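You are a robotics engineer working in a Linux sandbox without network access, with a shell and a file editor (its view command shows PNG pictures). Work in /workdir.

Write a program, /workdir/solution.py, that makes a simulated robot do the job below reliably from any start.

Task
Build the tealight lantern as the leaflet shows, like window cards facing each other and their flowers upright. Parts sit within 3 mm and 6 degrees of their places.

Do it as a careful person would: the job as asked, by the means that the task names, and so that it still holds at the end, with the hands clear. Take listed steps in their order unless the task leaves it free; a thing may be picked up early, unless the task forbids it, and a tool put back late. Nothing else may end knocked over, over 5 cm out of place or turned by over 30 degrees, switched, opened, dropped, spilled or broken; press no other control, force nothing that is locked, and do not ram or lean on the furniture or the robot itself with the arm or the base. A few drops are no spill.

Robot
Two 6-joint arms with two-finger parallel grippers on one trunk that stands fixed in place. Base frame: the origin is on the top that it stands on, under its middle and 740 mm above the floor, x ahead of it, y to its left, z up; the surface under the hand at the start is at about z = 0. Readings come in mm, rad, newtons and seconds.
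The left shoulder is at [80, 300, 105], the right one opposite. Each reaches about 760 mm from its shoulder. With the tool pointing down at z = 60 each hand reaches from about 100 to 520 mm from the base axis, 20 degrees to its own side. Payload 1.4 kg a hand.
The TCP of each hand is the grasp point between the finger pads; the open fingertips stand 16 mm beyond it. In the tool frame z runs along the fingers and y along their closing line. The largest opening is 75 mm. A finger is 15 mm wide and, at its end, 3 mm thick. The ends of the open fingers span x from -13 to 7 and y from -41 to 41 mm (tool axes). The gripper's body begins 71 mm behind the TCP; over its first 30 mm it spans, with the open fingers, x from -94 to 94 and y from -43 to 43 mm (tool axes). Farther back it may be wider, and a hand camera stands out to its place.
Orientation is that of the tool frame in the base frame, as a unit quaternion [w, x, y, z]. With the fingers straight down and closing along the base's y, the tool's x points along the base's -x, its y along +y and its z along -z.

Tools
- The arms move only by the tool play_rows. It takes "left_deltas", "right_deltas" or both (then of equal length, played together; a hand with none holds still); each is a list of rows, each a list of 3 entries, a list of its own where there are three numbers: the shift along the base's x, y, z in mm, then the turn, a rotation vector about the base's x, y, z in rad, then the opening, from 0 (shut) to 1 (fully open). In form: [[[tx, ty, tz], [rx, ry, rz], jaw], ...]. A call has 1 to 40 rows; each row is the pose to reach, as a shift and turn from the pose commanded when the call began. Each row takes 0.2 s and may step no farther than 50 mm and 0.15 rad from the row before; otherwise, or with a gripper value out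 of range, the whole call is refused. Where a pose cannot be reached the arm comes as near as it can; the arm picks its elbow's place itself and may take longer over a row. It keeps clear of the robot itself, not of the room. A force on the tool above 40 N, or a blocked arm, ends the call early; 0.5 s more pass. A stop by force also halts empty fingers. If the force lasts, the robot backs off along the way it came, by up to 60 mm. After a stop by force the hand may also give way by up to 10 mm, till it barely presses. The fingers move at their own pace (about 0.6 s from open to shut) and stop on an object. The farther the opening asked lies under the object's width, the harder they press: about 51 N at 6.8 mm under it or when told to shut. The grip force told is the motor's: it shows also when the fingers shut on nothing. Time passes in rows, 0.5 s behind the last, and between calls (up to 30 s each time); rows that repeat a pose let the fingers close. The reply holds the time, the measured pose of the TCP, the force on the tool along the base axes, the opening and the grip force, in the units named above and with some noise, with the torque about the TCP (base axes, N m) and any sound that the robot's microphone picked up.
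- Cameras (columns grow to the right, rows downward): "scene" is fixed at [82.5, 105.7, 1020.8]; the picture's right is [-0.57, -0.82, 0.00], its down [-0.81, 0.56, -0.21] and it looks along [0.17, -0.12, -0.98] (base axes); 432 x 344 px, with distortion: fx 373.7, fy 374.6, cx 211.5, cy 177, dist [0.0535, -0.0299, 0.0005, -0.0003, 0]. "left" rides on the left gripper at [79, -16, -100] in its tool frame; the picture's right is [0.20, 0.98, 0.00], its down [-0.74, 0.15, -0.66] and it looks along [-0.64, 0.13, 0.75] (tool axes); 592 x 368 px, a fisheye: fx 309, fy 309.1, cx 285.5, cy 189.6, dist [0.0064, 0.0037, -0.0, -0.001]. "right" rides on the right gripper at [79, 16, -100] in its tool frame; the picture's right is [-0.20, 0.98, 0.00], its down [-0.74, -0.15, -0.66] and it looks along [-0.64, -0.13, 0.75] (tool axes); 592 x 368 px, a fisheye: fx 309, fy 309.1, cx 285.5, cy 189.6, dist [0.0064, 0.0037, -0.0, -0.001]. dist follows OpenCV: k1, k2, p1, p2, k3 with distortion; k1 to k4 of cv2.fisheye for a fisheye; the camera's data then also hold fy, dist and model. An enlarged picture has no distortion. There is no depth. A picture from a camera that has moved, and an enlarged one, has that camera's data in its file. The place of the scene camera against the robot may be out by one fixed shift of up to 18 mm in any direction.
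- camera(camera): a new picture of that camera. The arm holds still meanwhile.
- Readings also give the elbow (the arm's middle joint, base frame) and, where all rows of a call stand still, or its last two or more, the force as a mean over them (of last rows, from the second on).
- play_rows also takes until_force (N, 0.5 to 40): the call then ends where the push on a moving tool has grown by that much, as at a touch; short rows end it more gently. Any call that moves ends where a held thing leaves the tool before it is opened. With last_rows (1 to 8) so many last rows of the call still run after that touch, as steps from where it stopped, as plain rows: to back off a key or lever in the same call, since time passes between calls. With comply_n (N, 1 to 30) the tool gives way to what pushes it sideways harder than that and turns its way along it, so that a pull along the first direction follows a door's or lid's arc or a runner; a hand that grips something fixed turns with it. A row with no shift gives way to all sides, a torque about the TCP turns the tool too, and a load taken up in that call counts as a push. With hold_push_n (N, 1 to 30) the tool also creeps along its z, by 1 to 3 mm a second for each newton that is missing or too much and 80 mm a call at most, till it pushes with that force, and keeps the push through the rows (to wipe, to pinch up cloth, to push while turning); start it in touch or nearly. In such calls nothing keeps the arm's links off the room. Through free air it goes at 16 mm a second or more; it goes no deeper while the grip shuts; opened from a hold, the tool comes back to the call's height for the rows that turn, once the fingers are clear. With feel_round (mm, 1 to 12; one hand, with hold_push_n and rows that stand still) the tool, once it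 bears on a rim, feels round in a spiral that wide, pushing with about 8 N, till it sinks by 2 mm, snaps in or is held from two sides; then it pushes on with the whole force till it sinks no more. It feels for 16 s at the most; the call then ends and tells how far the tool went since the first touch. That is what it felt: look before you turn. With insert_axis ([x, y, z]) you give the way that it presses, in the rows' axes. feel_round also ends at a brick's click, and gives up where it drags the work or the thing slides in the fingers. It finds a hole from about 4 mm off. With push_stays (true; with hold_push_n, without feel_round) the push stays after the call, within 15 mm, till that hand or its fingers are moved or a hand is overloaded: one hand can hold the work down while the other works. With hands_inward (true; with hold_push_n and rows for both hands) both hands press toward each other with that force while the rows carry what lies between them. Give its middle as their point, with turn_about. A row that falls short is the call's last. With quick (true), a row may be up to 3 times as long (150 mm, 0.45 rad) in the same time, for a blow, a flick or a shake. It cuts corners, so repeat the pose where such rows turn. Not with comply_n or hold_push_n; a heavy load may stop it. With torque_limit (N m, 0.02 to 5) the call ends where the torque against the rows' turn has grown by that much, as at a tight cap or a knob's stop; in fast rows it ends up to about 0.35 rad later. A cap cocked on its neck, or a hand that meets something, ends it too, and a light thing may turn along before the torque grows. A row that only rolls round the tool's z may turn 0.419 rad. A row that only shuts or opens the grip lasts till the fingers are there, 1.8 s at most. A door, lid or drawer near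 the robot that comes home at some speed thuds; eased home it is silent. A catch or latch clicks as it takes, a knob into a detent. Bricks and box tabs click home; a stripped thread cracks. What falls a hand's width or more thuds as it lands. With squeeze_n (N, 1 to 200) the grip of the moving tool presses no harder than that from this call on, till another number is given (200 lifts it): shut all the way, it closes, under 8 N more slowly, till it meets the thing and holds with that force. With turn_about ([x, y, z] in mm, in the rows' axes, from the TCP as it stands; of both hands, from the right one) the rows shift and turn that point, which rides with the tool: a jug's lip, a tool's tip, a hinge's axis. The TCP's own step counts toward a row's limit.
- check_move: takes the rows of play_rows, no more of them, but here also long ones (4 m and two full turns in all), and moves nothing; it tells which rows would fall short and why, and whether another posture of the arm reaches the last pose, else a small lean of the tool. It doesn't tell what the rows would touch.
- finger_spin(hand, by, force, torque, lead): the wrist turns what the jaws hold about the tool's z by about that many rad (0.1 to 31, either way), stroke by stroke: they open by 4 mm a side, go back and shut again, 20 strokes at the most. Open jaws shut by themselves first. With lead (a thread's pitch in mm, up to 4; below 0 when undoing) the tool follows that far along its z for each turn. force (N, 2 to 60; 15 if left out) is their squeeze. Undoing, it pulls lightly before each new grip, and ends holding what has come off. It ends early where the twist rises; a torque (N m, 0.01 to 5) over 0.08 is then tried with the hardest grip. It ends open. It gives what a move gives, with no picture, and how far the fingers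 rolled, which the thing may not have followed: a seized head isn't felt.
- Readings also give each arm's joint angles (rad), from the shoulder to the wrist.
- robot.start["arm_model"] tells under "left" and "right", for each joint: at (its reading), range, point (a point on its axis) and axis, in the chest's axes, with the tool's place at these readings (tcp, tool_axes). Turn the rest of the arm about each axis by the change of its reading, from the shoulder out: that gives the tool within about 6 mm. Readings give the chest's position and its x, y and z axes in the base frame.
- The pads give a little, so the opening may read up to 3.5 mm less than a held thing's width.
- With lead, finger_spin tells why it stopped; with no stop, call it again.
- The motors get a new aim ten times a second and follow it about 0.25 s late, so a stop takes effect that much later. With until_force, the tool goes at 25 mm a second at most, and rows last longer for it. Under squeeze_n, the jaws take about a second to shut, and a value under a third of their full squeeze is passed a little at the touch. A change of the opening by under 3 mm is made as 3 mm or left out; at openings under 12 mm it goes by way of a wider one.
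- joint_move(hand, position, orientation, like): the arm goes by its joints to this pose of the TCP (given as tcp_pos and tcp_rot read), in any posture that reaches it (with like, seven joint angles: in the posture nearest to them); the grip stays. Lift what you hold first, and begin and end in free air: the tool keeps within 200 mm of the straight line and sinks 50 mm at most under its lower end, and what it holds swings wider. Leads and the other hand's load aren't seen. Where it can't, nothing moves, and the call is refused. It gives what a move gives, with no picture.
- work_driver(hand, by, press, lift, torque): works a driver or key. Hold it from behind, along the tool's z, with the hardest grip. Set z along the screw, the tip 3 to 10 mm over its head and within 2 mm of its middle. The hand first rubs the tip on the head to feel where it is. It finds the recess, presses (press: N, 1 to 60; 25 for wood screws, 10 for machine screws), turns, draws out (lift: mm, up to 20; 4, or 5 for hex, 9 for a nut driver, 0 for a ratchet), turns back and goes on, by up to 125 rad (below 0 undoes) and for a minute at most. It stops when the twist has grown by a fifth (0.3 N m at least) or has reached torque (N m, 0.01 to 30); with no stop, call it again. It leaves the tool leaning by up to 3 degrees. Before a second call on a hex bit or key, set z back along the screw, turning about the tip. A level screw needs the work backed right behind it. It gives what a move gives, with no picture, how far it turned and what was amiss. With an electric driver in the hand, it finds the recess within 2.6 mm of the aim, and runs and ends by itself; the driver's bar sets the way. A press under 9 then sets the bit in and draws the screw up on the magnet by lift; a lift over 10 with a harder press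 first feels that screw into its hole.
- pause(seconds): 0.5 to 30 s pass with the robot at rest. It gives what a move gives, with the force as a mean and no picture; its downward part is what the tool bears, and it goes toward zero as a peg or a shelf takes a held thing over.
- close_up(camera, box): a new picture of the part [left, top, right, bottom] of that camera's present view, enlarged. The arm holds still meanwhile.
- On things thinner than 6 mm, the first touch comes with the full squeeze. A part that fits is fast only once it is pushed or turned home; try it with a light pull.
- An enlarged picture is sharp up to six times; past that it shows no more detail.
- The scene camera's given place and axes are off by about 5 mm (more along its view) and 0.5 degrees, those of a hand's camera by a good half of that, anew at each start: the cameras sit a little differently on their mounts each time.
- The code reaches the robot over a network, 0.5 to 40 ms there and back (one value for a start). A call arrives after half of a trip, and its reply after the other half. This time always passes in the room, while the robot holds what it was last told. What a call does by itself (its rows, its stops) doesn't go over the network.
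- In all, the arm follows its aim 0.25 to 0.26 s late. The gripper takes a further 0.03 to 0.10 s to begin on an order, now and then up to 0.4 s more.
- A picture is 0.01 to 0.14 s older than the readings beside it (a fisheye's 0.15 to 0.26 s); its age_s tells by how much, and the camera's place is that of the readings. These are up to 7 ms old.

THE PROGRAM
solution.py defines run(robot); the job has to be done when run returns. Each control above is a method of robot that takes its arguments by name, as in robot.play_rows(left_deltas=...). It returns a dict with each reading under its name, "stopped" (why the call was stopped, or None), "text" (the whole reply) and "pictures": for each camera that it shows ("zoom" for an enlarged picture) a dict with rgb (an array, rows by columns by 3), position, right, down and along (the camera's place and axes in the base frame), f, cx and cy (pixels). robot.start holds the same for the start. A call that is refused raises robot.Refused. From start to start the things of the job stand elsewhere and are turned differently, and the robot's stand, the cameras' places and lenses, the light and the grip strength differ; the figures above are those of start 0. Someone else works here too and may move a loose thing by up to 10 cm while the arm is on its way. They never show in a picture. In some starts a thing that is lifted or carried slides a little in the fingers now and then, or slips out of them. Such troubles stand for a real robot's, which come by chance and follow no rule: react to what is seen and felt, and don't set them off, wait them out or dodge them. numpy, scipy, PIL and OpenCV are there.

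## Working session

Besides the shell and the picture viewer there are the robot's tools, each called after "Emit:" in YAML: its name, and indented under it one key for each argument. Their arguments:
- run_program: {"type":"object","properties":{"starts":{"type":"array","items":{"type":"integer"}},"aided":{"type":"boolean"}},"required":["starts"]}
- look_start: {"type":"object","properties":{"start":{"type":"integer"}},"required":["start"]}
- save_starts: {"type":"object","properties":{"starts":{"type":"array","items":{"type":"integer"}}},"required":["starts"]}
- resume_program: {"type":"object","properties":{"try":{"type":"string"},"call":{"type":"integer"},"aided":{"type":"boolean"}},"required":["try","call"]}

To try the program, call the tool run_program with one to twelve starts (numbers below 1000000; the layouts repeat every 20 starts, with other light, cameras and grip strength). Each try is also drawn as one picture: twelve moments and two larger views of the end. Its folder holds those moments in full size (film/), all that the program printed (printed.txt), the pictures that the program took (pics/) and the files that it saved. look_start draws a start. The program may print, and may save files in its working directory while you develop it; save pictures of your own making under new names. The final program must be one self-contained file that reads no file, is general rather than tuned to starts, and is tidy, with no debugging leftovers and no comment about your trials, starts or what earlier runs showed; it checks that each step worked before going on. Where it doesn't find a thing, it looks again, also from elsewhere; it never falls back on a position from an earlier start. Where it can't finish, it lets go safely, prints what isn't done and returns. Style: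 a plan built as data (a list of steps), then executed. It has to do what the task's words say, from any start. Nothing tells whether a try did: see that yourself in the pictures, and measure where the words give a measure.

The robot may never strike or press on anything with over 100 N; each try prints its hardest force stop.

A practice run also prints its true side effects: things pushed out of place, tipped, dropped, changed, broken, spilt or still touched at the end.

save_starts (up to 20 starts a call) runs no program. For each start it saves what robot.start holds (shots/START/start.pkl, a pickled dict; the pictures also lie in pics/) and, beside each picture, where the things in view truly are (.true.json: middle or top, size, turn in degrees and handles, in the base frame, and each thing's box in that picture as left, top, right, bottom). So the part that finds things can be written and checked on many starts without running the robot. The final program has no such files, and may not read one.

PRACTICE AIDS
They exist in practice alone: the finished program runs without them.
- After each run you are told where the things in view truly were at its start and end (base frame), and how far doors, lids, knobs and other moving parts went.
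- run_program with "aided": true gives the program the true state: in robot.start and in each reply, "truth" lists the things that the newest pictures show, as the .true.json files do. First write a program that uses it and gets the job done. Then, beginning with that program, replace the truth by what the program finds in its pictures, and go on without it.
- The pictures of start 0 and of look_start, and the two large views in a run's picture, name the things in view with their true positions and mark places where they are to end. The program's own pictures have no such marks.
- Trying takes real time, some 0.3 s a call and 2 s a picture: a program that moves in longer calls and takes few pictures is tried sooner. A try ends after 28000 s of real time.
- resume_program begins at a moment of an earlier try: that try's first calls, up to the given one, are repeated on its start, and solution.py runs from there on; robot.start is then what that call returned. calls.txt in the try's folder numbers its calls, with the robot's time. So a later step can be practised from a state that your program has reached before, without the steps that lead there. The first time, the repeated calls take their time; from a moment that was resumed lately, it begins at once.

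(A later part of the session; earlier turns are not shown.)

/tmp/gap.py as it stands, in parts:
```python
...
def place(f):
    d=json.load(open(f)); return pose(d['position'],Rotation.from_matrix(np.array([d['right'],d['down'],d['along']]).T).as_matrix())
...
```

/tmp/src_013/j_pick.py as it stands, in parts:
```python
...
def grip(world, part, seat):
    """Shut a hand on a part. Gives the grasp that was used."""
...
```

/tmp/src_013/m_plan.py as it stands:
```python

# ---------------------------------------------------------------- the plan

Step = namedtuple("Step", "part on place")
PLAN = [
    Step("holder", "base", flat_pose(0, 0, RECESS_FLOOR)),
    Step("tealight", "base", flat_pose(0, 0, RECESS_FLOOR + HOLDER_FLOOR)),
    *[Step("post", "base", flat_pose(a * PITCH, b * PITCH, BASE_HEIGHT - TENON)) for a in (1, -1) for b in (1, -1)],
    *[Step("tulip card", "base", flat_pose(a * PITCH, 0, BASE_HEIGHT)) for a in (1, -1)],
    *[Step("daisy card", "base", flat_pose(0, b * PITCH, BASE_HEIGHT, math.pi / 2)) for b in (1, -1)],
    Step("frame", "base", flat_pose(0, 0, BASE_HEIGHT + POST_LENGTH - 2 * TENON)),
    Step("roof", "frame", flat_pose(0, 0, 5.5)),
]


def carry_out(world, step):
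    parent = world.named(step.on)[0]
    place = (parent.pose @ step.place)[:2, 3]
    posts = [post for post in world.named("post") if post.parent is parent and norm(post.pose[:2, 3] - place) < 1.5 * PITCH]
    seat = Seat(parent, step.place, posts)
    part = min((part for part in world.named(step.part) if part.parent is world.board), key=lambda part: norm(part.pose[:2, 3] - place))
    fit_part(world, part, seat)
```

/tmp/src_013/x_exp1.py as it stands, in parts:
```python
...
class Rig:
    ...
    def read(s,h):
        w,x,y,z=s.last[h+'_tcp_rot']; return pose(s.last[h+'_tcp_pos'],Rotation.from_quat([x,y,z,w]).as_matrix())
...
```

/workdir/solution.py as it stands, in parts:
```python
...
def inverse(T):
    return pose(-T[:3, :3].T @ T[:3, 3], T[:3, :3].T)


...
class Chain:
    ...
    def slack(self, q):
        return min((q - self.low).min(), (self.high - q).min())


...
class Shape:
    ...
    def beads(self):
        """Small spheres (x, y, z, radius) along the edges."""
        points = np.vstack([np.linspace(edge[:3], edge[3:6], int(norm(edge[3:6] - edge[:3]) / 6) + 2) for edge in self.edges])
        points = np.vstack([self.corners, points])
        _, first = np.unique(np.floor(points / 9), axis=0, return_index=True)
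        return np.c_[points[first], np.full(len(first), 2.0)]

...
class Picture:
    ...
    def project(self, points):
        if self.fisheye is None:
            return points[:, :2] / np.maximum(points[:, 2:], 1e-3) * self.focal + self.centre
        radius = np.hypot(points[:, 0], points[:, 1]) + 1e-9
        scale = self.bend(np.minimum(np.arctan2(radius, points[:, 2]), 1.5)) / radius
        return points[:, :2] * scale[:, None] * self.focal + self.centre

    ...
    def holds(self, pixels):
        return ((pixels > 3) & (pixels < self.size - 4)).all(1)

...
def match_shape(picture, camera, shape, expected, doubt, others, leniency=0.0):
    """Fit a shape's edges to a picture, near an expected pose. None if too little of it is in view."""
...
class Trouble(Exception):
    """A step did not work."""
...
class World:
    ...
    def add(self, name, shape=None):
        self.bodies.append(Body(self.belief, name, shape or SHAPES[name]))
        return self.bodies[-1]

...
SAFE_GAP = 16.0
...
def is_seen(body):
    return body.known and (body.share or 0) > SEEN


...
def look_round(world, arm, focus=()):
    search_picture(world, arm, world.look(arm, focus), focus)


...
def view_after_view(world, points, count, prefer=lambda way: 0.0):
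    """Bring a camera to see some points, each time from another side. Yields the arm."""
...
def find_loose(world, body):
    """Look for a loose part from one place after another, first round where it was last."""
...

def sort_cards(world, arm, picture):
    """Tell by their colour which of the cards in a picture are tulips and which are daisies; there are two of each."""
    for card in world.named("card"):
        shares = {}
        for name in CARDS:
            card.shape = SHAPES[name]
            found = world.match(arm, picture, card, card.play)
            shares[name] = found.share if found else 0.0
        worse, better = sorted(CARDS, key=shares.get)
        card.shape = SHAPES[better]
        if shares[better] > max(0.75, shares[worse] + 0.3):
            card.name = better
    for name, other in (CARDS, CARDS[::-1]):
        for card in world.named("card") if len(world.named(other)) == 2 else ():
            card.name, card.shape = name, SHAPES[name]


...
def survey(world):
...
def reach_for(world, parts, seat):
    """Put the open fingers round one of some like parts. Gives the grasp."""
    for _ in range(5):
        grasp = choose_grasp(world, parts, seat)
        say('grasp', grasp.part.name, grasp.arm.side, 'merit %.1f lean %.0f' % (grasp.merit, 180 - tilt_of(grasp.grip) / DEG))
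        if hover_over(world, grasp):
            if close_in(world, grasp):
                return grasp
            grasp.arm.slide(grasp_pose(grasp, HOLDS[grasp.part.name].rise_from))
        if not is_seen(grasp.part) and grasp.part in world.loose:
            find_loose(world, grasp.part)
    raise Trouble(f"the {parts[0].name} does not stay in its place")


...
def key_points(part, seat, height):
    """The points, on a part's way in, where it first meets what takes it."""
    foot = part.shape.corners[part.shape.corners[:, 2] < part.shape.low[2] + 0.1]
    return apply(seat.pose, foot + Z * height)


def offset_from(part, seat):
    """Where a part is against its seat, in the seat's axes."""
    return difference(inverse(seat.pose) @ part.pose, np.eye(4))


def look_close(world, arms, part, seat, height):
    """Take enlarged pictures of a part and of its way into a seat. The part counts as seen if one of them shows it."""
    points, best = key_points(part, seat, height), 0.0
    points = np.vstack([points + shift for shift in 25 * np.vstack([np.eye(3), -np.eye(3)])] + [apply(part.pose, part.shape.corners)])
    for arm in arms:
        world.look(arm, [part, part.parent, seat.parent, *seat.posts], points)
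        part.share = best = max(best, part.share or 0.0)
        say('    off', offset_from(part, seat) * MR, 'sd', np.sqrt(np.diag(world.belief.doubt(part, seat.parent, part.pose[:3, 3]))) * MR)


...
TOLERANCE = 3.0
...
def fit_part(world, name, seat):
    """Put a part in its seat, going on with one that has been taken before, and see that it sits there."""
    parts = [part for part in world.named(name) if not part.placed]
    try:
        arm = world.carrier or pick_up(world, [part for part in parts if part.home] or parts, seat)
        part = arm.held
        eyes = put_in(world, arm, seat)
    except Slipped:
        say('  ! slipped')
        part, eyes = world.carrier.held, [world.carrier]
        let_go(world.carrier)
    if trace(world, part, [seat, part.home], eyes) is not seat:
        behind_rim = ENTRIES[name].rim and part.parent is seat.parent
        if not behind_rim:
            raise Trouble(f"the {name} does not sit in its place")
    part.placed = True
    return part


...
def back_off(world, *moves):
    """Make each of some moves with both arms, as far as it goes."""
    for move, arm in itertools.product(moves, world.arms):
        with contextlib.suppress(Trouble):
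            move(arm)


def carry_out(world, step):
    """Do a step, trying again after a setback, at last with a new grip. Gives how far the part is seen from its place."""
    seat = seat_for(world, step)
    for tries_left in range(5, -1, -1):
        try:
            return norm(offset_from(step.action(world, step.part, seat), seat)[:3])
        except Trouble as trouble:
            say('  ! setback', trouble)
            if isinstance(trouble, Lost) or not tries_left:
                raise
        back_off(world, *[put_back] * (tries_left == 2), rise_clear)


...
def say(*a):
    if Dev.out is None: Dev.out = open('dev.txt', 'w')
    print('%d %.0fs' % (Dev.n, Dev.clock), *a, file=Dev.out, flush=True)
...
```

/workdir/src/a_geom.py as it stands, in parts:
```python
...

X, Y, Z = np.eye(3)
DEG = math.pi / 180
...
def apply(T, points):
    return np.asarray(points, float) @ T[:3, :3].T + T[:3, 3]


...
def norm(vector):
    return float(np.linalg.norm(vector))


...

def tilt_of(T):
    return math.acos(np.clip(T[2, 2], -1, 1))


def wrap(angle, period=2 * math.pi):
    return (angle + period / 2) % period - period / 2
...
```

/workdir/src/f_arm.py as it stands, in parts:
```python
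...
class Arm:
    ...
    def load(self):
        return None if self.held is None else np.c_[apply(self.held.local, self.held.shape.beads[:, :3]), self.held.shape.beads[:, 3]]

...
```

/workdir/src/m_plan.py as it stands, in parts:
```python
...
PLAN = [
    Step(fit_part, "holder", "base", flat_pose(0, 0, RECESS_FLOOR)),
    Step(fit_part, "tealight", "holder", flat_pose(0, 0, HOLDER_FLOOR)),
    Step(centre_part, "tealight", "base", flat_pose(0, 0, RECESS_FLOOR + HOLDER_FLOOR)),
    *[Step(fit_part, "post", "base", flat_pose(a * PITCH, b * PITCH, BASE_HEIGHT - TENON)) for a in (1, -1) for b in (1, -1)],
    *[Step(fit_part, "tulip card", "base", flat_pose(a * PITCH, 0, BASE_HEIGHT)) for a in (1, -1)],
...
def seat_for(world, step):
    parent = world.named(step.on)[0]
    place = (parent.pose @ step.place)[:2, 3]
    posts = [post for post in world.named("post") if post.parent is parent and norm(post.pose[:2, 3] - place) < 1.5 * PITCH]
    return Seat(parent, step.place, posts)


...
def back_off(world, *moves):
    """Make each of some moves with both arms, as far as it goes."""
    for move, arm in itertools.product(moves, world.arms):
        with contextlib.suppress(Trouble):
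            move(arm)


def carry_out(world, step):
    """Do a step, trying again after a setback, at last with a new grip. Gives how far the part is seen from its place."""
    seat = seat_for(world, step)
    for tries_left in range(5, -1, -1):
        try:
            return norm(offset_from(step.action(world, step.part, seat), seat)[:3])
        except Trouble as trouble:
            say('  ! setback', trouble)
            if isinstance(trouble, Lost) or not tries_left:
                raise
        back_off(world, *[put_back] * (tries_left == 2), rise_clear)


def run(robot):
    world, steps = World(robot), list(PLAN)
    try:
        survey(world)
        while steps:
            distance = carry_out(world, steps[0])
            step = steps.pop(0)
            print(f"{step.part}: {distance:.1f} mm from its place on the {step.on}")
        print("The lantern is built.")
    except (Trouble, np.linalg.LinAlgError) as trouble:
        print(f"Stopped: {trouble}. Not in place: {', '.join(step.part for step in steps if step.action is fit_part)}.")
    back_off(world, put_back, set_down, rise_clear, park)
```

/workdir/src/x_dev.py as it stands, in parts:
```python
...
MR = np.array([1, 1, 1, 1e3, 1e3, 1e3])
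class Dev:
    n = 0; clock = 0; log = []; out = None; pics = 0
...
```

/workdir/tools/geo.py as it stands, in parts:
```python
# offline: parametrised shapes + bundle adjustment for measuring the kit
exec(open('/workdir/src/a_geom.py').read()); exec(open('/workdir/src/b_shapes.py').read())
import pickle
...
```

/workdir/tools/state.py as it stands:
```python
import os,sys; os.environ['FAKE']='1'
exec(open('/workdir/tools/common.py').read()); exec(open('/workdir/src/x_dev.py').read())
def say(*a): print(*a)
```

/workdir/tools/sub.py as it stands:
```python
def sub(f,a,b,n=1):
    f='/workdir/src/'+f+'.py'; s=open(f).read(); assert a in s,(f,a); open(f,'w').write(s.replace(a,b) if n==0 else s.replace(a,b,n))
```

Emit:
run_program:
  starts: [131,139,140,141,142,143]
  aided: true

```text
start 131: the program ran to its end; ended at 960 s after 603 calls; force stops 0; side effects: none; picture: runs/020_start131/film.png
truly, at the start (base frame, mm): lantern base middle [313.0, 100.0, 18.0], turned -92.0 degrees; frosted holder middle [467.0, -29.0, 21.0], turned -165.0 degrees; cherry tealight middle [462.0, 77.0, 17.0], turned -10.0 degrees; grooved post middle [277.0, 242.0, 70.0], turned -92.0 degrees; grooved post middle [357.0, 239.0, 70.0], turned -92.0 degrees; grooved post middle [269.0, -38.0, 70.0], turned -92.0 degrees; grooved post middle [349.0, -41.0, 70.0], turned -92.0 degrees; tulip window card middle [256.0, 357.0, 57.0], turned -92.0 degrees; tulip window card middle [241.0, -153.0, 57.0], turned -92.0 degrees; daisy window card middle [321.0, 355.0, 57.0], turned -92.0 degrees; daisy window card middle [306.0, -155.0, 57.0], turned -92.0 degrees; square frame middle [407.0, 336.0, 15.0], turned 109.0 degrees; lantern roof middle [424.0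, -189.0, 39.0], turned -98.0 degrees; blue project board middle [348.0, 99.0, 11.0], turned -92.0 degrees; leaflet middle [635.0, 49.0, 133.0], turned -90.0 degrees
truly, at the end (base frame, mm): lantern base middle [313.0, 100.0, 18.0], turned -92.0 degrees; grooved post middle [272.0, 143.0, 76.0], turned -92.0 degrees; grooved post middle [356.0, 141.0, 76.0], turned -92.0 degrees; grooved post middle [269.0, 59.0, 76.0], turned -92.0 degrees; grooved post middle [354.0, 57.0, 76.0], turned -2.0 degrees; tulip window card middle [270.0, 101.0, 75.0], turned -92.0 degrees; daisy window card middle [314.0, 142.0, 75.0], turned 178.0 degrees; daisy window card middle [311.0, 58.0, 75.0], turned -1.0 degrees; square frame middle [313.0, 100.0, 130.0], turned 88.0 degrees; lantern roof middle [313.0, 99.0, 159.0], turned -91.0 degrees; blue project board middle [348.0, 99.0, 11.0], turned -92.0 degrees; leaflet middle [635.0, 49.0, 133.0], turned -90.0 degrees
holder: 1.6 mm from its place on the base
tealight: 1.0 mm from its place on the holder
tealight: 1.7 mm from its place on the base
post: 1.7 mm from its place on the base
post: 0.4 mm from its place on the base
post: 0.8 mm from its place on the base
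post: 0.5 mm from its place on the base
tulip card: 0.8 mm from its place on the base
tulip card: 0.8 mm from its place on the base
daisy card: 0.7 mm from its place on the base
daisy card: 1.2 mm from its place on the base
frame: 0.5 mm from its place on the base
roof: 2.1 mm from its place on the frame
The lantern is built.

start 139: the program ran to its end; ended at 905 s after 529 calls; force stops 0; side effects: none; picture: runs/020_start139/film.png
truly, at the start (base frame, mm): lantern base middle [310.0, -66.0, 18.0], turned -90.0 degrees; frosted holder middle [464.0, 25.0, 21.0], turned -84.0 degrees; cherry tealight middle [481.0, -77.0, 17.0], turned -116.0 degrees; grooved post middle [270.0, 74.0, 70.0], turned -90.0 degrees; grooved post middle [350.0, 74.0, 70.0], turned -90.0 degrees; grooved post middle [270.0, -206.0, 70.0], turned -90.0 degrees; grooved post middle [350.0, -206.0, 70.0], turned -90.0 degrees; tulip window card middle [246.0, 189.0, 57.0], turned -90.0 degrees; tulip window card middle [246.0, -321.0, 57.0], turned -90.0 degrees; daisy window card middle [311.0, 189.0, 57.0], turned -90.0 degrees; daisy window card middle [311.0, -321.0, 57.0], turned -90.0 degrees; square frame middle [404.0, 256.0, 15.0], turned 176.0 degrees; lantern roof middle [440.0, -380.0, 39.0], turned -45.0 degrees; blue project board middle [345.0, -66.0, 11.0], turned -90.0 degrees; leaflet middle [636.0, -98.0, 133.0], turned -89.0 degrees
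truly, at the end (base frame, mm): lantern base middle [310.0, -66.0, 18.0], turned -90.0 degrees; grooved post middle [268.0, -24.0, 76.0], turned 180.0 degrees; grooved post middle [352.0, -23.0, 76.0], turned 180.0 degrees; grooved post middle [268.0, -108.0, 76.0], turned -90.0 degrees; grooved post middle [352.0, -108.0, 76.0], turned -90.0 degrees; tulip window card middle [268.0, -66.0, 75.0], turned 90.0 degrees; daisy window card middle [309.0, -24.0, 75.0], turned -179.0 degrees; daisy window card middle [311.0, -108.0, 75.0], turned 0.0 degrees; square frame middle [310.0, -66.0, 130.0], turned 180.0 degrees; lantern roof middle [310.0, -66.0, 159.0], turned 0.0 degrees; blue project board middle [345.0, -66.0, 11.0], turned -90.0 degrees; leaflet middle [636.0, -98.0, 133.0], turned -89.0 degrees
holder: 1.3 mm from its place on the base
tealight: 2.2 mm from its place on the holder
tealight: 1.1 mm from its place on the base
post: 2.2 mm from its place on the base
post: 0.5 mm from its place on the base
post: 0.4 mm from its place on the base
post: 0.6 mm from its place on the base
tulip card: 0.5 mm from its place on the base
tulip card: 0.6 mm from its place on the base
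daisy card: 1.3 mm from its place on the base
daisy card: 0.8 mm from its place on the base
frame: 0.4 mm from its place on the base
roof: 0.2 mm from its place on the frame
The lantern is built.

start 140: the program ran to its end; ended at 918 s after 563 calls; force stops 0; side effects: none; picture: runs/020_start140/film.png
truly, at the start (base frame, mm): lantern base middle [260.0, -57.0, 18.0], turned -91.0 degrees; frosted holder middle [384.0, -153.0, 21.0], turned 116.0 degrees; cherry tealight middle [409.0, -75.0, 17.0], turned 95.0 degrees; grooved post middle [221.0, 83.0, 70.0], turned -91.0 degrees; grooved post middle [301.0, 82.0, 70.0], turned -91.0 degrees; grooved post middle [218.0, -197.0, 70.0], turned -91.0 degrees; grooved post middle [298.0, -198.0, 70.0], turned -91.0 degrees; tulip window card middle [192.0, -311.0, 57.0], turned -91.0 degrees; daisy window card middle [263.0, 198.0, 57.0], turned -91.0 degrees; daisy window card middle [257.0, -312.0, 57.0], turned -91.0 degrees; square frame middle [393.0, 189.0, 15.0], turned 68.0 degrees; lantern roof middle [384.0, -315.0, 39.0], turned -75.0 degrees; blue project board middle [295.0, -57.0, 11.0], turned -91.0 degrees; leaflet middle [584.0, -50.0, 133.0], turned -90.0 degrees
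truly, at the end (base frame, mm): lantern base middle [260.0, -57.0, 18.0], turned -91.0 degrees; grooved post middle [218.0, -15.0, 76.0], turned -91.0 degrees; grooved post middle [302.0, -15.0, 76.0], turned 179.0 degrees; grooved post middle [217.0, -99.0, 76.0], turned 0.0 degrees; grooved post middle [301.0, -100.0, 76.0], turned -90.0 degrees; tulip window card middle [217.0, -57.0, 75.0], turned -91.0 degrees; daisy window card middle [260.0, -15.0, 75.0], turned 0.0 degrees; daisy window card middle [259.0, -100.0, 75.0], turned -1.0 degrees; square frame middle [260.0, -57.0, 130.0], turned 89.0 degrees; lantern roof middle [260.0, -57.0, 159.0], turned -1.0 degrees; blue project board middle [295.0, -57.0, 11.0], turned -91.0 degrees; leaflet middle [584.0, -50.0, 133.0], turned -90.0 degrees
holder: 0.8 mm from its place on the base
tealight: 2.1 mm from its place on the holder
tealight: 1.2 mm from its place on the base
post: 0.4 mm from its place on the base
post: 0.4 mm from its place on the base
post: 1.8 mm from its place on the base
post: 0.7 mm from its place on the base
tulip card: 0.7 mm from its place on the base
tulip card: 0.5 mm from its place on the base
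daisy card: 2.0 mm from its place on the base
daisy card: 0.5 mm from its place on the base
frame: 0.4 mm from its place on the base
roof: 0.5 mm from its place on the frame
The lantern is built.

start 141: the program ran to its end; ended at 830 s after 499 calls; force stops 0; side effects: none; picture: runs/020_start141/film.png
truly, at the start (base frame, mm): lantern base middle [315.0, 76.0, 18.0], turned -90.0 degrees; frosted holder middle [434.0, 201.0, 21.0], turned -126.0 degrees; cherry tealight middle [481.0, -28.0, 17.0], turned -32.0 degrees; grooved post middle [275.0, 216.0, 70.0], turned -90.0 degrees; grooved post middle [355.0, 216.0, 70.0], turned -90.0 degrees; grooved post middle [275.0, -64.0, 70.0], turned -90.0 degrees; grooved post middle [355.0, -64.0, 70.0], turned -90.0 degrees; tulip window card middle [250.0, 331.0, 57.0], turned -90.0 degrees; tulip window card middle [250.0, -179.0, 57.0], turned -90.0 degrees; daisy window card middle [315.0, 331.0, 57.0], turned -90.0 degrees; daisy window card middle [315.0, -179.0, 57.0], turned -90.0 degrees; square frame middle [432.0, 358.0, 15.0], turned -117.0 degrees; lantern roof middle [431.0, -221.0, 39.0], turned 5.0 degrees; blue project board middle [350.0, 76.0, 11.0], turned -90.0 degrees; leaflet middle [634.0, 50.0, 133.0], turned -90.0 degrees
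truly, at the end (base frame, mm): lantern base middle [315.0, 76.0, 18.0], turned -90.0 degrees; grooved post middle [273.0, 118.0, 76.0], turned -91.0 degrees; grooved post middle [357.0, 118.0, 76.0], turned -90.0 degrees; grooved post middle [273.0, 34.0, 76.0], turned -90.0 degrees; grooved post middle [357.0, 34.0, 76.0], turned 0.0 degrees; tulip window card middle [357.0, 76.0, 75.0], turned 90.0 degrees; tulip window card middle [273.0, 76.0, 75.0], turned -90.0 degrees; daisy window card middle [315.0, 118.0, 75.0], turned 180.0 degrees; daisy window card middle [315.0, 34.0, 75.0], turned 0.0 degrees; square frame middle [316.0, 76.0, 130.0], turned 180.0 degrees; lantern roof middle [316.0, 77.0, 159.0], turned 0.0 degrees; blue project board middle [350.0, 76.0, 11.0], turned -90.0 degrees; leaflet middle [634.0, 50.0, 133.0], turned -90.0 degrees
holder: 1.3 mm from its place on the base
tealight: 1.8 mm from its place on the holder
tealight: 0.7 mm from its place on the base
post: 0.3 mm from its place on the base
post: 0.8 mm from its place on the base
post: 0.4 mm from its place on the base
post: 1.7 mm from its place on the base
tulip card: 0.7 mm from its place on the base
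tulip card: 0.8 mm from its place on the base
daisy card: 1.2 mm from its place on the base
daisy card: 0.3 mm from its place on the base
frame: 0.2 mm from its place on the base
roof: 1.3 mm from its place on the frame
The lantern is built.

start 142: the program ran to its end; ended at 902 s after 548 calls; force stops 0; side effects: none; picture: runs/020_start142/film.png
truly, at the start (base frame, mm): lantern base middle [326.0, -50.0, 18.0], turned -90.0 degrees; frosted holder middle [470.0, -22.0, 21.0], turned 165.0 degrees; cherry tealight middle [489.0, 71.0, 17.0], turned 40.0 degrees; grooved post middle [286.0, 90.0, 70.0], turned -90.0 degrees; grooved post middle [366.0, 90.0, 70.0], turned -90.0 degrees; grooved post middle [286.0, -190.0, 70.0], turned -90.0 degrees; grooved post middle [366.0, -190.0, 70.0], turned -90.0 degrees; tulip window card middle [262.0, 205.0, 57.0], turned -90.0 degrees; tulip window card middle [262.0, -305.0, 57.0], turned -90.0 degrees; daisy window card middle [327.0, 205.0, 57.0], turned -90.0 degrees; daisy window card middle [327.0, -305.0, 57.0], turned -90.0 degrees; square frame middle [428.0, 201.0, 15.0], turned -79.0 degrees; lantern roof middle [456.0, -275.0, 39.0], turned -90.0 degrees; blue project board middle [361.0, -50.0, 11.0], turned -90.0 degrees; leaflet middle [634.0, -50.0, 133.0], turned -90.0 degrees
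truly, at the end (base frame, mm): lantern base middle [326.0, -50.0, 18.0], turned -90.0 degrees; grooved post middle [284.0, -8.0, 76.0], turned 180.0 degrees; grooved post middle [368.0, -8.0, 76.0], turned 0.0 degrees; grooved post middle [284.0, -92.0, 76.0], turned -90.0 degrees; grooved post middle [368.0, -92.0, 76.0], turned -90.0 degrees; tulip window card middle [284.0, -50.0, 75.0], turned 90.0 degrees; daisy window card middle [326.0, -8.0, 75.0], turned 0.0 degrees; daisy window card middle [325.0, -92.0, 75.0], turned 0.0 degrees; square frame middle [326.0, -50.0, 130.0], turned -90.0 degrees; lantern roof middle [326.0, -51.0, 159.0], turned -90.0 degrees; blue project board middle [361.0, -50.0, 11.0], turned -90.0 degrees; leaflet middle [634.0, -50.0, 133.0], turned -90.0 degrees
holder: 0.3 mm from its place on the base
tealight: 1.9 mm from its place on the holder
tealight: 1.8 mm from its place on the base
post: 0.2 mm from its place on the base
post: 0.4 mm from its place on the base
post: 1.1 mm from its place on the base
post: 0.6 mm from its place on the base
tulip card: 0.8 mm from its place on the base
tulip card: 1.0 mm from its place on the base
daisy card: 0.3 mm from its place on the base
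daisy card: 0.9 mm from its place on the base
frame: 0.5 mm from its place on the base
roof: 0.8 mm from its place on the frame
The lantern is built.

start 143: the program ran to its end; ended at 1049 s after 594 calls; force stops 0; side effects: none; picture: runs/020_start143/film.png
truly, at the start (base frame, mm): lantern base middle [270.0, 75.0, 18.0], turned -90.0 degrees; frosted holder middle [392.0, 27.0, 21.0], turned 157.0 degrees; cherry tealight middle [381.0, -57.0, 17.0], turned 2.0 degrees; grooved post middle [231.0, 215.0, 70.0], turned -90.0 degrees; grooved post middle [311.0, 214.0, 70.0], turned -90.0 degrees; grooved post middle [228.0, -65.0, 70.0], turned -90.0 degrees; grooved post middle [308.0, -66.0, 70.0], turned -90.0 degrees; tulip window card middle [207.0, 330.0, 57.0], turned -90.0 degrees; tulip window card middle [203.0, -180.0, 57.0], turned -90.0 degrees; daisy window card middle [272.0, 330.0, 57.0], turned -90.0 degrees; daisy window card middle [268.0, -180.0, 57.0], turned -90.0 degrees; square frame middle [353.0, 297.0, 15.0], turned 9.0 degrees; lantern roof middle [388.0, -233.0, 39.0], turned 59.0 degrees; blue project board middle [305.0, 74.0, 11.0], turned -90.0 degrees; leaflet middle [584.0, 50.0, 133.0], turned -90.0 degrees
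truly, at the end (base frame, mm): lantern base middle [270.0, 75.0, 18.0], turned -90.0 degrees; grooved post middle [228.0, 117.0, 76.0], turned 179.0 degrees; grooved post middle [312.0, 117.0, 76.0], turned -91.0 degrees; grooved post middle [227.0, 33.0, 76.0], turned -90.0 degrees; grooved post middle [311.0, 32.0, 76.0], turned -90.0 degrees; tulip window card middle [311.0, 75.0, 75.0], turned 90.0 degrees; tulip window card middle [227.0, 75.0, 75.0], turned -91.0 degrees; daisy window card middle [269.0, 117.0, 75.0], turned 180.0 degrees; daisy window card middle [269.0, 32.0, 75.0], turned 0.0 degrees; square frame middle [270.0, 75.0, 130.0], turned -1.0 degrees; lantern roof middle [269.0, 74.0, 159.0], turned 90.0 degrees; blue project board middle [305.0, 74.0, 11.0], turned -90.0 degrees; leaflet middle [584.0, 50.0, 133.0], turned -90.0 degrees
holder: 1.2 mm from its place on the base
tealight: 1.5 mm from its place on the holder
tealight: 0.7 mm from its place on the base
post: 1.3 mm from its place on the base
post: 0.5 mm from its place on the base
post: 0.4 mm from its place on the base
post: 0.5 mm from its place on the base
tulip card: 0.9 mm from its place on the base
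tulip card: 0.3 mm from its place on the base
daisy card: 0.7 mm from its place on the base
daisy card: 1.0 mm from its place on the base
frame: 0.4 mm from its place on the base
roof: 0.9 mm from its place on the frame
The lantern is built.
```

```bash
cd /workdir && export OMP_NUM_THREADS=1 OPENBLAS_NUM_THREADS=1; for d in runs/020_start*; do echo == $d; grep -E ' ! ' $d/dev.txt | grep -v 'does not sit' | cut -d'!' -f2- | cut -c1-60 | tail -n +2 | tr '\n' ';'; echo; done; python3 tools/judge.py runs/020_start*; cat tools/judge.py
```

```text
== runs/020_start131
 inject holder 80.0; slipped; setback the right arm cannot reach that far; setback the right arm cannot reach that far; setback the right arm cannot reach that far; inject tealight 80.0; slipped; slipped; slipped; slipped; inject frame 157.0; slipped; play_rows None [('left hand out of reach, approached as far; inject roof 161.0; slipped;
== runs/020_start139
 inject holder 76.0; slipped; inject tealight 79.0; slipped; slipped; inject tulip card 120.0; play_rows None [('heard', 'thud')]; slipped; inject daisy card 117.0; slipped; inject frame 75.0; slipped; inject roof 62.0; slipped;
== runs/020_start140
 inject holder 76.0; slipped; inject tealight 77.0; slipped; inject post 23.0; slipped; slipped; inject frame 160.0; slipped; play_rows None [('left hand out of reach, approached as far; inject roof 64.0; slipped;
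== runs/020_start141
 inject holder 79.0; slipped; inject tealight 78.0; slipped; slipped; slipped; inject daisy card 118.0; slipped; inject frame 159.0; slipped; play_rows None [('left hand out of reach, approached as far; inject roof 60.0; slipped;
== runs/020_start142
 inject holder 78.0; slipped; inject tealight 78.0; slipped; slipped; slipped; slipped; inject frame 156.0; slipped; play_rows None [('left hand out of reach, approached as far; inject roof 63.0; slipped;
== runs/020_start143
 inject holder 78.0; slipped; inject tealight 80.0; slipped; slipped; slipped; slipped; inject frame 78.0; slipped; inject roof 62.0; slipped;
131 12 1.4 1.4 0.0 1.0 0.7 0.7 0.7 0.7 1.1 1.1 0.5 0.5 deg 1
139 12 1.0 1.4 0.0 0.0 1.0 0.0 0.0 0.0 0.0 0.0 1.0 1.0 deg 1
140 12 1.4 1.0 0.0 0.0 1.0 1.0 0.8 0.4 1.0 1.2 0.7 1.0 deg 1
141 12 1.4 0.3 1.0 1.4 0.0 0.0 0.0 0.0 0.0 0.0 0.0 0.0 deg 1
142 12 1.0 1.4 0.0 1.0 0.0 0.0 0.0 0.0 1.0 0.0 0.0 1.0 deg 0
143 12 1.4 1.0 0.0 1.4 0.0 0.0 1.0 1.4 1.0 1.0 1.0 1.4 deg 1
# worst true offset of each kind, from the last truth that listed a part at each place
exec(open('/workdir/tools/state.py').read())
PL=[('holder',0,0,18),('tealight',0,0,17.7),('frame',0,0,112),('roof',0,0,141)]+[('post',42*a,42*b,58) for a,b in CORNERS]+[('tulip card',42*a,0,57) for a in(1,-1)]+[('daisy card',0,42*a,57) for a in(1,-1)]
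for d in sys.argv[1:]:
    got={}; B=None
    for f in sorted(glob.glob(d+'/look*.pkl'))[::-1]:
        tr=load_state(f,None)[1][-1] or []
        for t in tr:
            if t['name']=='lantern base' and B is None: B=flat_pose(*t['centre'],(t['yaw']+90)*DEG)
        for t in tr if B is not None else ():
            for i,p in enumerate(PL):
                o=apply(inverse(B),t['centre'])-p[1:]
                if NAMES.get(t['name'])==p[0] and norm(o)<25: got.setdefault(i,(norm(o),max(t['tilt'],abs(wrap(t['yaw']-yaw_of(B)/DEG,90))*(i>1))))
        if len(got)==12: break
    print(d[-3:],len(got),' '.join('%.1f'%got[i][0] for i in sorted(got)),'deg %.0f'%max(g[1] for g in got.values()))
```

```bash
cd /workdir && awk '$1>=17 && $1<=75' runs/020_start131/dev.txt | grep -v ' off ' | cut -c1-150 | head -60; grep -h -B3 -A2 'out of reach' runs/020_start142/dev.txt | cut -c1-260
```

```text
17 42s   ! inject holder 80.0
19 45s   ! slipped
25 57s   look r bas:96 boa:97 tea:88 fra:98 roo:87 pos:45 pos:93 dai:98
25 57s   ! setback the holder does not sit in its place
27 60s grasp holder right merit 6.8 lean 10
30 66s   look r boa:92 *hol:94 tea:87 roo:90 pos:91
30 66s grasp holder right merit 8.3 lean 10
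33 72s   look r boa:94 *hol:97 tea:88 roo:89 pos:88 dai:47
35 74s   look r boa:92 *hol:92 tea:88 roo:86 pos:80
35 74s   close 31.5 [ 4.78  0.62 29.14]
37 77s   look r boa:98 *hol:90 tea:86 roo:38 pos:76
37 77s   close 0.7 [-0.7   0.28 -1.34]
38 78s   opening 48.5 56.4
40 83s   look r boa:96 *hol:67 tea:86 roo:90 pos:88 dai:47
40 83s   held [  0.59  -0.31  -0.79   7.94 -45.78  -7.88] 48.5 0.6768466252136118
40 83s   ! setback the right arm cannot reach that far
42 86s   ! setback the right arm cannot reach that far
44 88s   ! setback the right arm cannot reach that far
46 89s   look r *boa:100 *hol:69 pos:83
46 89s   held [  0.33  -0.25  -0.43  -0.89 -13.76 -21.3 ] 47.7 0.6929307020072496
48 93s   look r *boa:82 *hol:71
48 93s   aim gap 4.4 [-1.16  0.09  4.78] [ 6.19 -9.04]
49 94s     pull [-24.25 -28.99  16.81] [-15.86  -9.6    9.14] right
50 94s   look r *boa:78 *hol:70
50 94s     tap [-2.09 -5.09  1.01] [ 1.16 -0.23 -0.77 -7.36 -1.21  3.1 ]
50 94s   aim gap 4.3 [ 0.5  -1.61  5.41] [-0.35 -3.38]
51 96s     pull [ 31.37 -22.3  -19.98] [ 12.27  -9.6  -13.07] right
52 96s   look r *boa:75 *hol:69
52 96s     tap [ 6.09 -1.41 -0.73] [-0.58 -0.16  1.21  5.53 -0.05 -0.24]
52 96s   aim gap 4.2 [-0.35 -0.06  3.97] [ 3.   -8.57]
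54 98s   look r *boa:80 *hol:74
54 98s   sunk 1.9676790127842168 [-1.1, -2.1, 0.5]
54 98s   down [  0.47   0.11   1.03 -12.8   -2.8   -4.2 ] [-1.1, -2.1, 0.5]
54 98s   held [ -0.09  -0.27  -0.08  -2.44 -10.84 -24.08] 47.7 0.7439135110484473
58 103s   look r *boa:76 *hol:66 pos:70
58 103s done holder [ 0.72  0.49  0.17 -2.33 -3.06 -0.  ] 0.666404642814305
60 105s grasp holder right merit 8.4 lean 20
63 111s   look r boa:99 *hol:95 tea:88 roo:88 pos:96 dai:39
65 113s   look r boa:98 *hol:88 tea:87 roo:79 pos:85
65 113s   close 31.5 [10.9  -0.41 29.82]
67 116s   look r boa:99 *hol:93 tea:96 roo:50 pos:85
67 116s   close 0.7 [0.26 0.   0.19]
68 117s   opening 47.7 57.2
70 122s   look r boa:100 *hol:73 tea:88 roo:86 pos:95 dai:42
70 122s   held [-0.49 -0.43  0.45  6.54 -2.36  5.23] 47.7 0.7376260678286022
72 126s   look r *bas:95 boa:100 *hol:67 tea:90 pos:46
72 126s   held [-0.3  -0.32  0.18  4.25  0.91  5.75] 47.7 0.6775777259596124
74 129s   look r *bas:97 *hol:65 tea:74
74 129s   aim gap 5.3 [0.15 1.46 0.81] [14.94 -7.49]
75 131s     pull [-36.38 -28.08  14.44] [-23.5   -9.73   8.3 ] right
490 795s   held [ 0.5  -0.02 -0.4   2.11  2.04  0.43] 20.0 0.9333649207125374
490 795s   ! inject frame 156.0
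492 798s   ! slipped
495 802s   ! play_rows None [('left hand out of reach, approached as far as the arm can', 'row 5 (row 5: joint 4 at its end (1 is at the shoulder); short by 5.0 mm and 0.0 rad)')]
497 803s   look l *bas:62 boa:90 hol:95 *fra:89 roo:90 *pos:92 *pos:84 *pos:92 *pos:77
497 803s     off [-0.21 -0.39  0.14  0.02 -1.05  2.23] sd [0.09 0.12 0.15 1.4  1.66 0.82]
```

```bash
cd /workdir && python3 - <<'E'
import json,glob,collections
c=collections.Counter()
for f in glob.glob('shots/*/pics/*scene*.true.json'):
    d=json.load(open(f)); d=d if isinstance(d,list) else d.get('things',d)
    for t in d:
        if 'card' in t['name']: c[t['name'],t.get('tilt')]+=1
print(c)
E
for d in runs/01[2-6]_start*; do [ -f $d/dev.txt ] && grep ' grasp ' $d/dev.txt | awk -v d=$d '{n=$4; if (n==p && $1-q<14) printf "%s:%s ", substr(d,6), n; p=n; q=$1}'; done; echo; python3 -c "import pyflakes" ; python3 -c "import pycodestyle"
```

```text
Counter({('daisy window card', 1): 40, ('tulip window card', 1): 39})
012_start2:frame 012_start3:tealight 013_start107:holder 013_start109:post 013_start111:holder 013_start111:holder 013_start112:tulip 013_start113:holder 015_start116:tealight 016_start116:tealight 016_start118:tealight 016_start119:frame 016_start119:frame 016_start122:holder 016_start123:holder 016_start124:tealight 016_start125:tealight Traceback (most recent call last):
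  File "<string>", line 1, in <module>
    import pyflakes
ModuleNotFoundError: No module named 'pyflakes'
Traceback (most recent call last):
  File "<string>", line 1, in <module>
    import pycodestyle
ModuleNotFoundError: No module named 'pycodestyle'
```

```bash
cd /workdir && grep -A3 ' grasp post' runs/013_start109/dev.txt | grep -E 'grasp|look' | cut -c1-130 | head -18;  grep -A3 ' grasp tulip' runs/013_start112/dev.txt | grep -E 'grasp|look' | cut -c1-130
```

```text
61 105s grasp post left merit 23.7 lean 15
64 115s   look l bas:96 boa:90 fra:86 *pos:81 dai:91 tul:15
64 115s grasp post left merit 23.9 lean 15
67 119s   look l bas:91 boa:96 hol:100 fra:88 *pos:86 dai:88 tul:26
69 121s   look l bas:90 boa:96 hol:90 tea:94 fra:85 *pos:76 pos:84 dai:84 tul:50
100 161s grasp post right merit 25.2 lean 15
103 173s   look r bas:93 boa:97 roo:90 pos:86 *pos:92 dai:20
105 174s   look r bas:88 boa:95 hol:91 tea:100 roo:87 pos:75 *pos:84 dai:19
132 212s grasp post left merit 25.0 lean 15
135 221s   look l bas:92 boa:97 hol:74 tea:81 roo:74 pos:63 *pos:88 pos:82 pos:70 dai:39
137 224s   look l bas:92 boa:96 hol:72 tea:78 roo:89 pos:72 *pos:81 pos:94
169 265s grasp post right merit 26.4 lean 15
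172 277s   look r bas:92 boa:96 hol:85 tea:45 fra:68 roo:89 pos:73 pos:81 *pos:89 pos:67 tul:20 dai:27
174 279s   look r bas:94 boa:95 hol:84 tea:49 roo:84 pos:77 pos:63 *pos:84 pos:65 tul:19 dai:21
202 321s grasp tulip card left merit 18.4 lean 30
205 334s   look l boa:95 roo:88 *tul:97 dai:18
207 336s   look l boa:98 roo:89 *tul:83 dai:19
260 400s grasp tulip card left merit 11.5 lean 20
263 416s   look l boa:85 fra:98 dai:7 *tul:63
265 418s   look l boa:88 fra:92 dai:6 *tul:92
270 425s grasp tulip card left merit 11.2 lean 20
273 429s   look l boa:75 fra:98 dai:7 *tul:91
275 431s   look l boa:99 fra:97 dai:5 *tul:82
```

```bash
cd /workdir && python3 - <<'E'
exec(open('tools/sub.py').read())
sub('i_find','''def sort_cards(''','''def find_again(world, body):
    """Look from elsewhere for a part that was not seen where it should be."""
    if body in world.loose:
        find_loose(world, body)
        return
    for arm in view_after_view(world, apply(body.pose, body.shape.beads[:, :3]), 3):
        look_round(world, arm, [body])
        if is_seen(body):
            return
    raise Trouble(f"the {body.name} is not to be seen")


def sort_cards(''')
sub('j_pick','''        if not is_seen(grasp.part) and grasp.part in world.loose:
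            find_loose(world, grasp.part)
''','''        if not is_seen(grasp.part):
            find_again(world, grasp.part)
''')
sub('m_plan','''    """Do a step, trying again after a setback, at last with a new grip. Gives how far the part is seen from its place."""
    seat = seat_for(world, step)
''','''    """Do a step, trying again after a setback, at last with a new grip. Gives the part and how far it is from its place."""
    seat = seat_for(world, step)
''')
sub('m_plan','''            return norm(offset_from(step.action(world, step.part, seat), seat)[:3])
''','''            part = step.action(world, step.part, seat)
            return part, norm(offset_from(part, seat)[:3])
''')
s=open('src/m_plan.py').read()
s=s[:s.index('def run(robot):')]+'''def run(robot):
    world, steps, distances = World(robot), list(PLAN), {}
    try:
        survey(world)
        while steps:
            part, distances[part] = carry_out(world, steps[0])
            print(f"{part.name}: {distances[part]:.1f} mm from its place on the {steps.pop(0).on}")
    except (Trouble, np.linalg.LinAlgError) as trouble:
        print(f"Stopped: {trouble}.")
    back_off(world, put_back, set_down, rise_clear, park)
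    undone = [part.name for part in distances if distances[part] > TOLERANCE] + [step.part for step in steps if step.action is fit_part]
    print(f"Not in place: {', '.join(undone)}." if undone else "The lantern is built.")
'''
open('src/m_plan.py','w').write(s)
s=open('src/a_geom.py').read()
if not s.startswith('"""'):
    s='''"""Build the tealight lantern in the leaflet's order: holder, tealight, posts, tulip cards, daisy cards, frame, roof.

The arms' readings are off by more than the parts allow, so everything is measured with the hands' cameras. Edge models of
the kit are fitted to each picture, and one Kalman filter holds both the places of the things and the errors of the arms.
One hand leads a part into its seat while the other watches from the side. The steps are listed in PLAN, at the end.
"""

'''+s
open('src/a_geom.py','w').write(s)
E
cat > tools/final.sh <<'E'
#!/bin/bash
cd /workdir; cat src/[a-w]_*.py | grep -vE '^\s*say\(' > solution.py; python -m py_compile solution.py && wc -l solution.py
python3 - <<'P'
import ast,re,collections,builtins
s=open('/workdir/solution.py').read(); t=ast.parse(s)
words=collections.Counter(re.findall(r'[A-Za-z_]\w*',s))
names=set()
for n in ast.walk(t):
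    if isinstance(n,(ast.FunctionDef,ast.ClassDef)): names.add(n.name)
    if isinstance(n,ast.Name) and isinstance(n.ctx,ast.Store): names.add(n.id)
    if isinstance(n,ast.Attribute) and isinstance(n.ctx,ast.Store): names.add(n.attr)
    if isinstance(n,ast.arg): names.add(n.arg)
    if isinstance(n,ast.alias): names.add(n.asname or n.name)
    if isinstance(n,ast.ExceptHandler) and n.name: names.add(n.name)
print('used once',[n for n in names if words[n]==1])
print('undefined',{n.id for n in ast.walk(t) if isinstance(n,ast.Name) and n.id not in names and not hasattr(builtins,n.id)})
for f in ast.walk(t):
    if isinstance(f,ast.FunctionDef):
        st={n.id for n in ast.walk(f) if isinstance(n,ast.Name) and isinstance(n.ctx,ast.Store)}|{a.arg for a in f.args.args}
        ld={n.id for n in ast.walk(f) if isinstance(n,ast.Name) and isinstance(n.ctx,ast.Load)}
        u=st-ld-{'_','self'}
        if u: print('unused in',f.name,u)
print('longest',sorted(map(len,s.split('\n')))[-12:])
P
E
chmod +x tools/final.sh; tools/final.sh
```

```text
1784 solution.py
used once ['tilt_of', 'X', 'run']
undefined set()
unused in jacobian {'point'}
longest [128, 130, 130, 130, 130, 131, 133, 134, 134, 136, 139, 139]
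```

```bash
cd /workdir && python3 - <<'E'
exec(open('tools/sub.py').read())
sub('a_geom','''def tilt_of(T):
    return math.acos(np.clip(T[2, 2], -1, 1))


''','')
sub('a_geom','X, Y, Z = np.eye(3)','Y, Z = np.eye(3)[1:]')
sub('x_dev','class Dev:','X = np.eye(3)[0]\ndef tilt_of(T): return math.acos(np.clip(T[2, 2], -1, 1))\nclass Dev:')
sub('m_plan','''            part, distances[part] = carry_out(world, steps[0])
            print(f"{part.name}: {distances[part]:.1f} mm from its place on the {steps.pop(0).on}")
''','''            part, distance = carry_out(world, steps[0])
            distances[part] = distance
            print(f"{part.name}: {distance:.1f} mm from its place on the {steps.pop(0).on}")
''')
sub('m_plan','''    undone = [part.name for part in distances if distances[part] > TOLERANCE] + [step.part for step in steps if step.action is fit_part]
''','''    undone = [part.name for part, distance in distances.items() if distance > TOLERANCE]
    undone += [step.part for step in steps if step.action is fit_part]
''')
E
tools/final.sh; awk 'length>130 {print FILENAME": "FNR": "$0}' src/[a-w]_*.py | grep -v 'say('
```

```text
1782 solution.py
used once ['run']
undefined set()
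unused in jacobian {'point'}
longest [127, 128, 130, 130, 130, 130, 131, 133, 134, 134, 139, 139]
src/f_arm.py: 73:         return None if self.held is None else np.c_[apply(self.held.local, self.held.shape.beads[:, :3]), self.held.shape.beads[:, 3]]
src/g_world.py: 113:             matches.append(match_shape(picture, camera, body.shape, T, np.diag(sigma ** 2) + 4 * depth * np.outer(ray, ray), others))
src/h_route.py: 55:         nodes += [node for node in more if arm.chain.slack(node - arm.tool.offset.value) > 0.01 and gaps([node])[0] > SAFE_GAP + 2]
src/h_route.py: 67:         more = [start + np.clip(chance.uniform(-0.3, 1.3), 0, 1) * (goal - start) + scatter * chance.standard_normal(6) for _ in range(30)]
src/h_route.py: 119:             seen = (depth > np.linalg.norm(points - eye, axis=1) - 2) & arm.lens.holds(arm.lens.project(apply(inverse(T @ mount), points)))
src/k_place.py: 51:     points = np.vstack([points + shift for shift in 25 * np.vstack([np.eye(3), -np.eye(3)])] + [apply(part.pose, part.shape.corners)])
```

```bash
cd /workdir && python3 - <<'E'
exec(open('tools/sub.py').read())
sub('f_arm','''        return None if self.held is None else np.c_[apply(self.held.local, self.held.shape.beads[:, :3]), self.held.shape.beads[:, 3]]
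''','''        if self.held is None:
            return None
        beads = self.held.shape.beads
        return np.c_[apply(self.held.local, beads[:, :3]), beads[:, 3]]
''')
sub('g_world','''            matches.append(match_shape(picture, camera, body.shape, T, np.diag(sigma ** 2) + 4 * depth * np.outer(ray, ray), others))
''','''            doubt = np.diag(sigma ** 2) + 4 * depth * np.outer(ray, ray)
            matches.append(match_shape(picture, camera, body.shape, T, doubt, others))
''')
sub('h_route','''        nodes += [node for node in more if arm.chain.slack(node - arm.tool.offset.value) > 0.01 and gaps([node])[0] > SAFE_GAP + 2]
''','''        nodes += [node for node in more
                  if arm.chain.slack(node - arm.tool.offset.value) > 0.01 and gaps([node])[0] > SAFE_GAP + 2]
''')
sub('h_route',''' + scatter * chance.standard_normal(6) for _ in range(30)]''',''' + scatter * chance.standard_normal(6)
                for _ in range(30)]''')
sub('h_route','''            seen = (depth > np.linalg.norm(points - eye, axis=1) - 2) & arm.lens.holds(arm.lens.project(apply(inverse(T @ mount), points)))
''','''            seen = arm.lens.holds(arm.lens.project(apply(inverse(T @ mount), points)))
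            seen &= depth > np.linalg.norm(points - eye, axis=1) - 2
''')
sub('k_place','''    points, best = key_points(part, seat, height), 0.0
    points = np.vstack([points + shift for shift in 25 * np.vstack([np.eye(3), -np.eye(3)])] + [apply(part.pose, part.shape.corners)])
''','''    way_in = [key_points(part, seat, height) + shift for shift in 25 * np.vstack([np.eye(3), -np.eye(3)])]
    points, best = np.vstack(way_in + [apply(part.pose, part.shape.corners)]), 0.0
''')
sub('m_plan','except (Trouble, np.linalg.LinAlgError) as trouble:','except Exception as trouble:')
sub('m_plan','''    for move, arm in itertools.product(moves, world.arms):
        with contextlib.suppress(Trouble):
            move(arm)
''','''    for move, arm in itertools.product(moves, world.arms):
        try:
            move(arm)
        except Exception as trouble:
            print(f"While backing off: {trouble}.")
''')
sub('m_plan','''            say('  ! setback', trouble)
            if isinstance(trouble, Lost) or not tries_left:
                raise
''','''            say('  ! setback', trouble)
            if isinstance(trouble, Lost) or not tries_left:
                raise
            print(f"Trying again: {trouble}.")
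''')
sub('l_steps','''    except Slipped:
        say('  ! slipped')
''','''    except Slipped as trouble:
        say('  ! slipped')
        print(f"Looking round: {trouble}.")
''')
E
tools/final.sh; cp solution.py tools/sol_021.py
```

```text
1793 solution.py
used once ['run']
undefined set()
unused in jacobian {'point'}
longest [125, 126, 126, 126, 126, 127, 127, 128, 130, 130, 130, 130]
```

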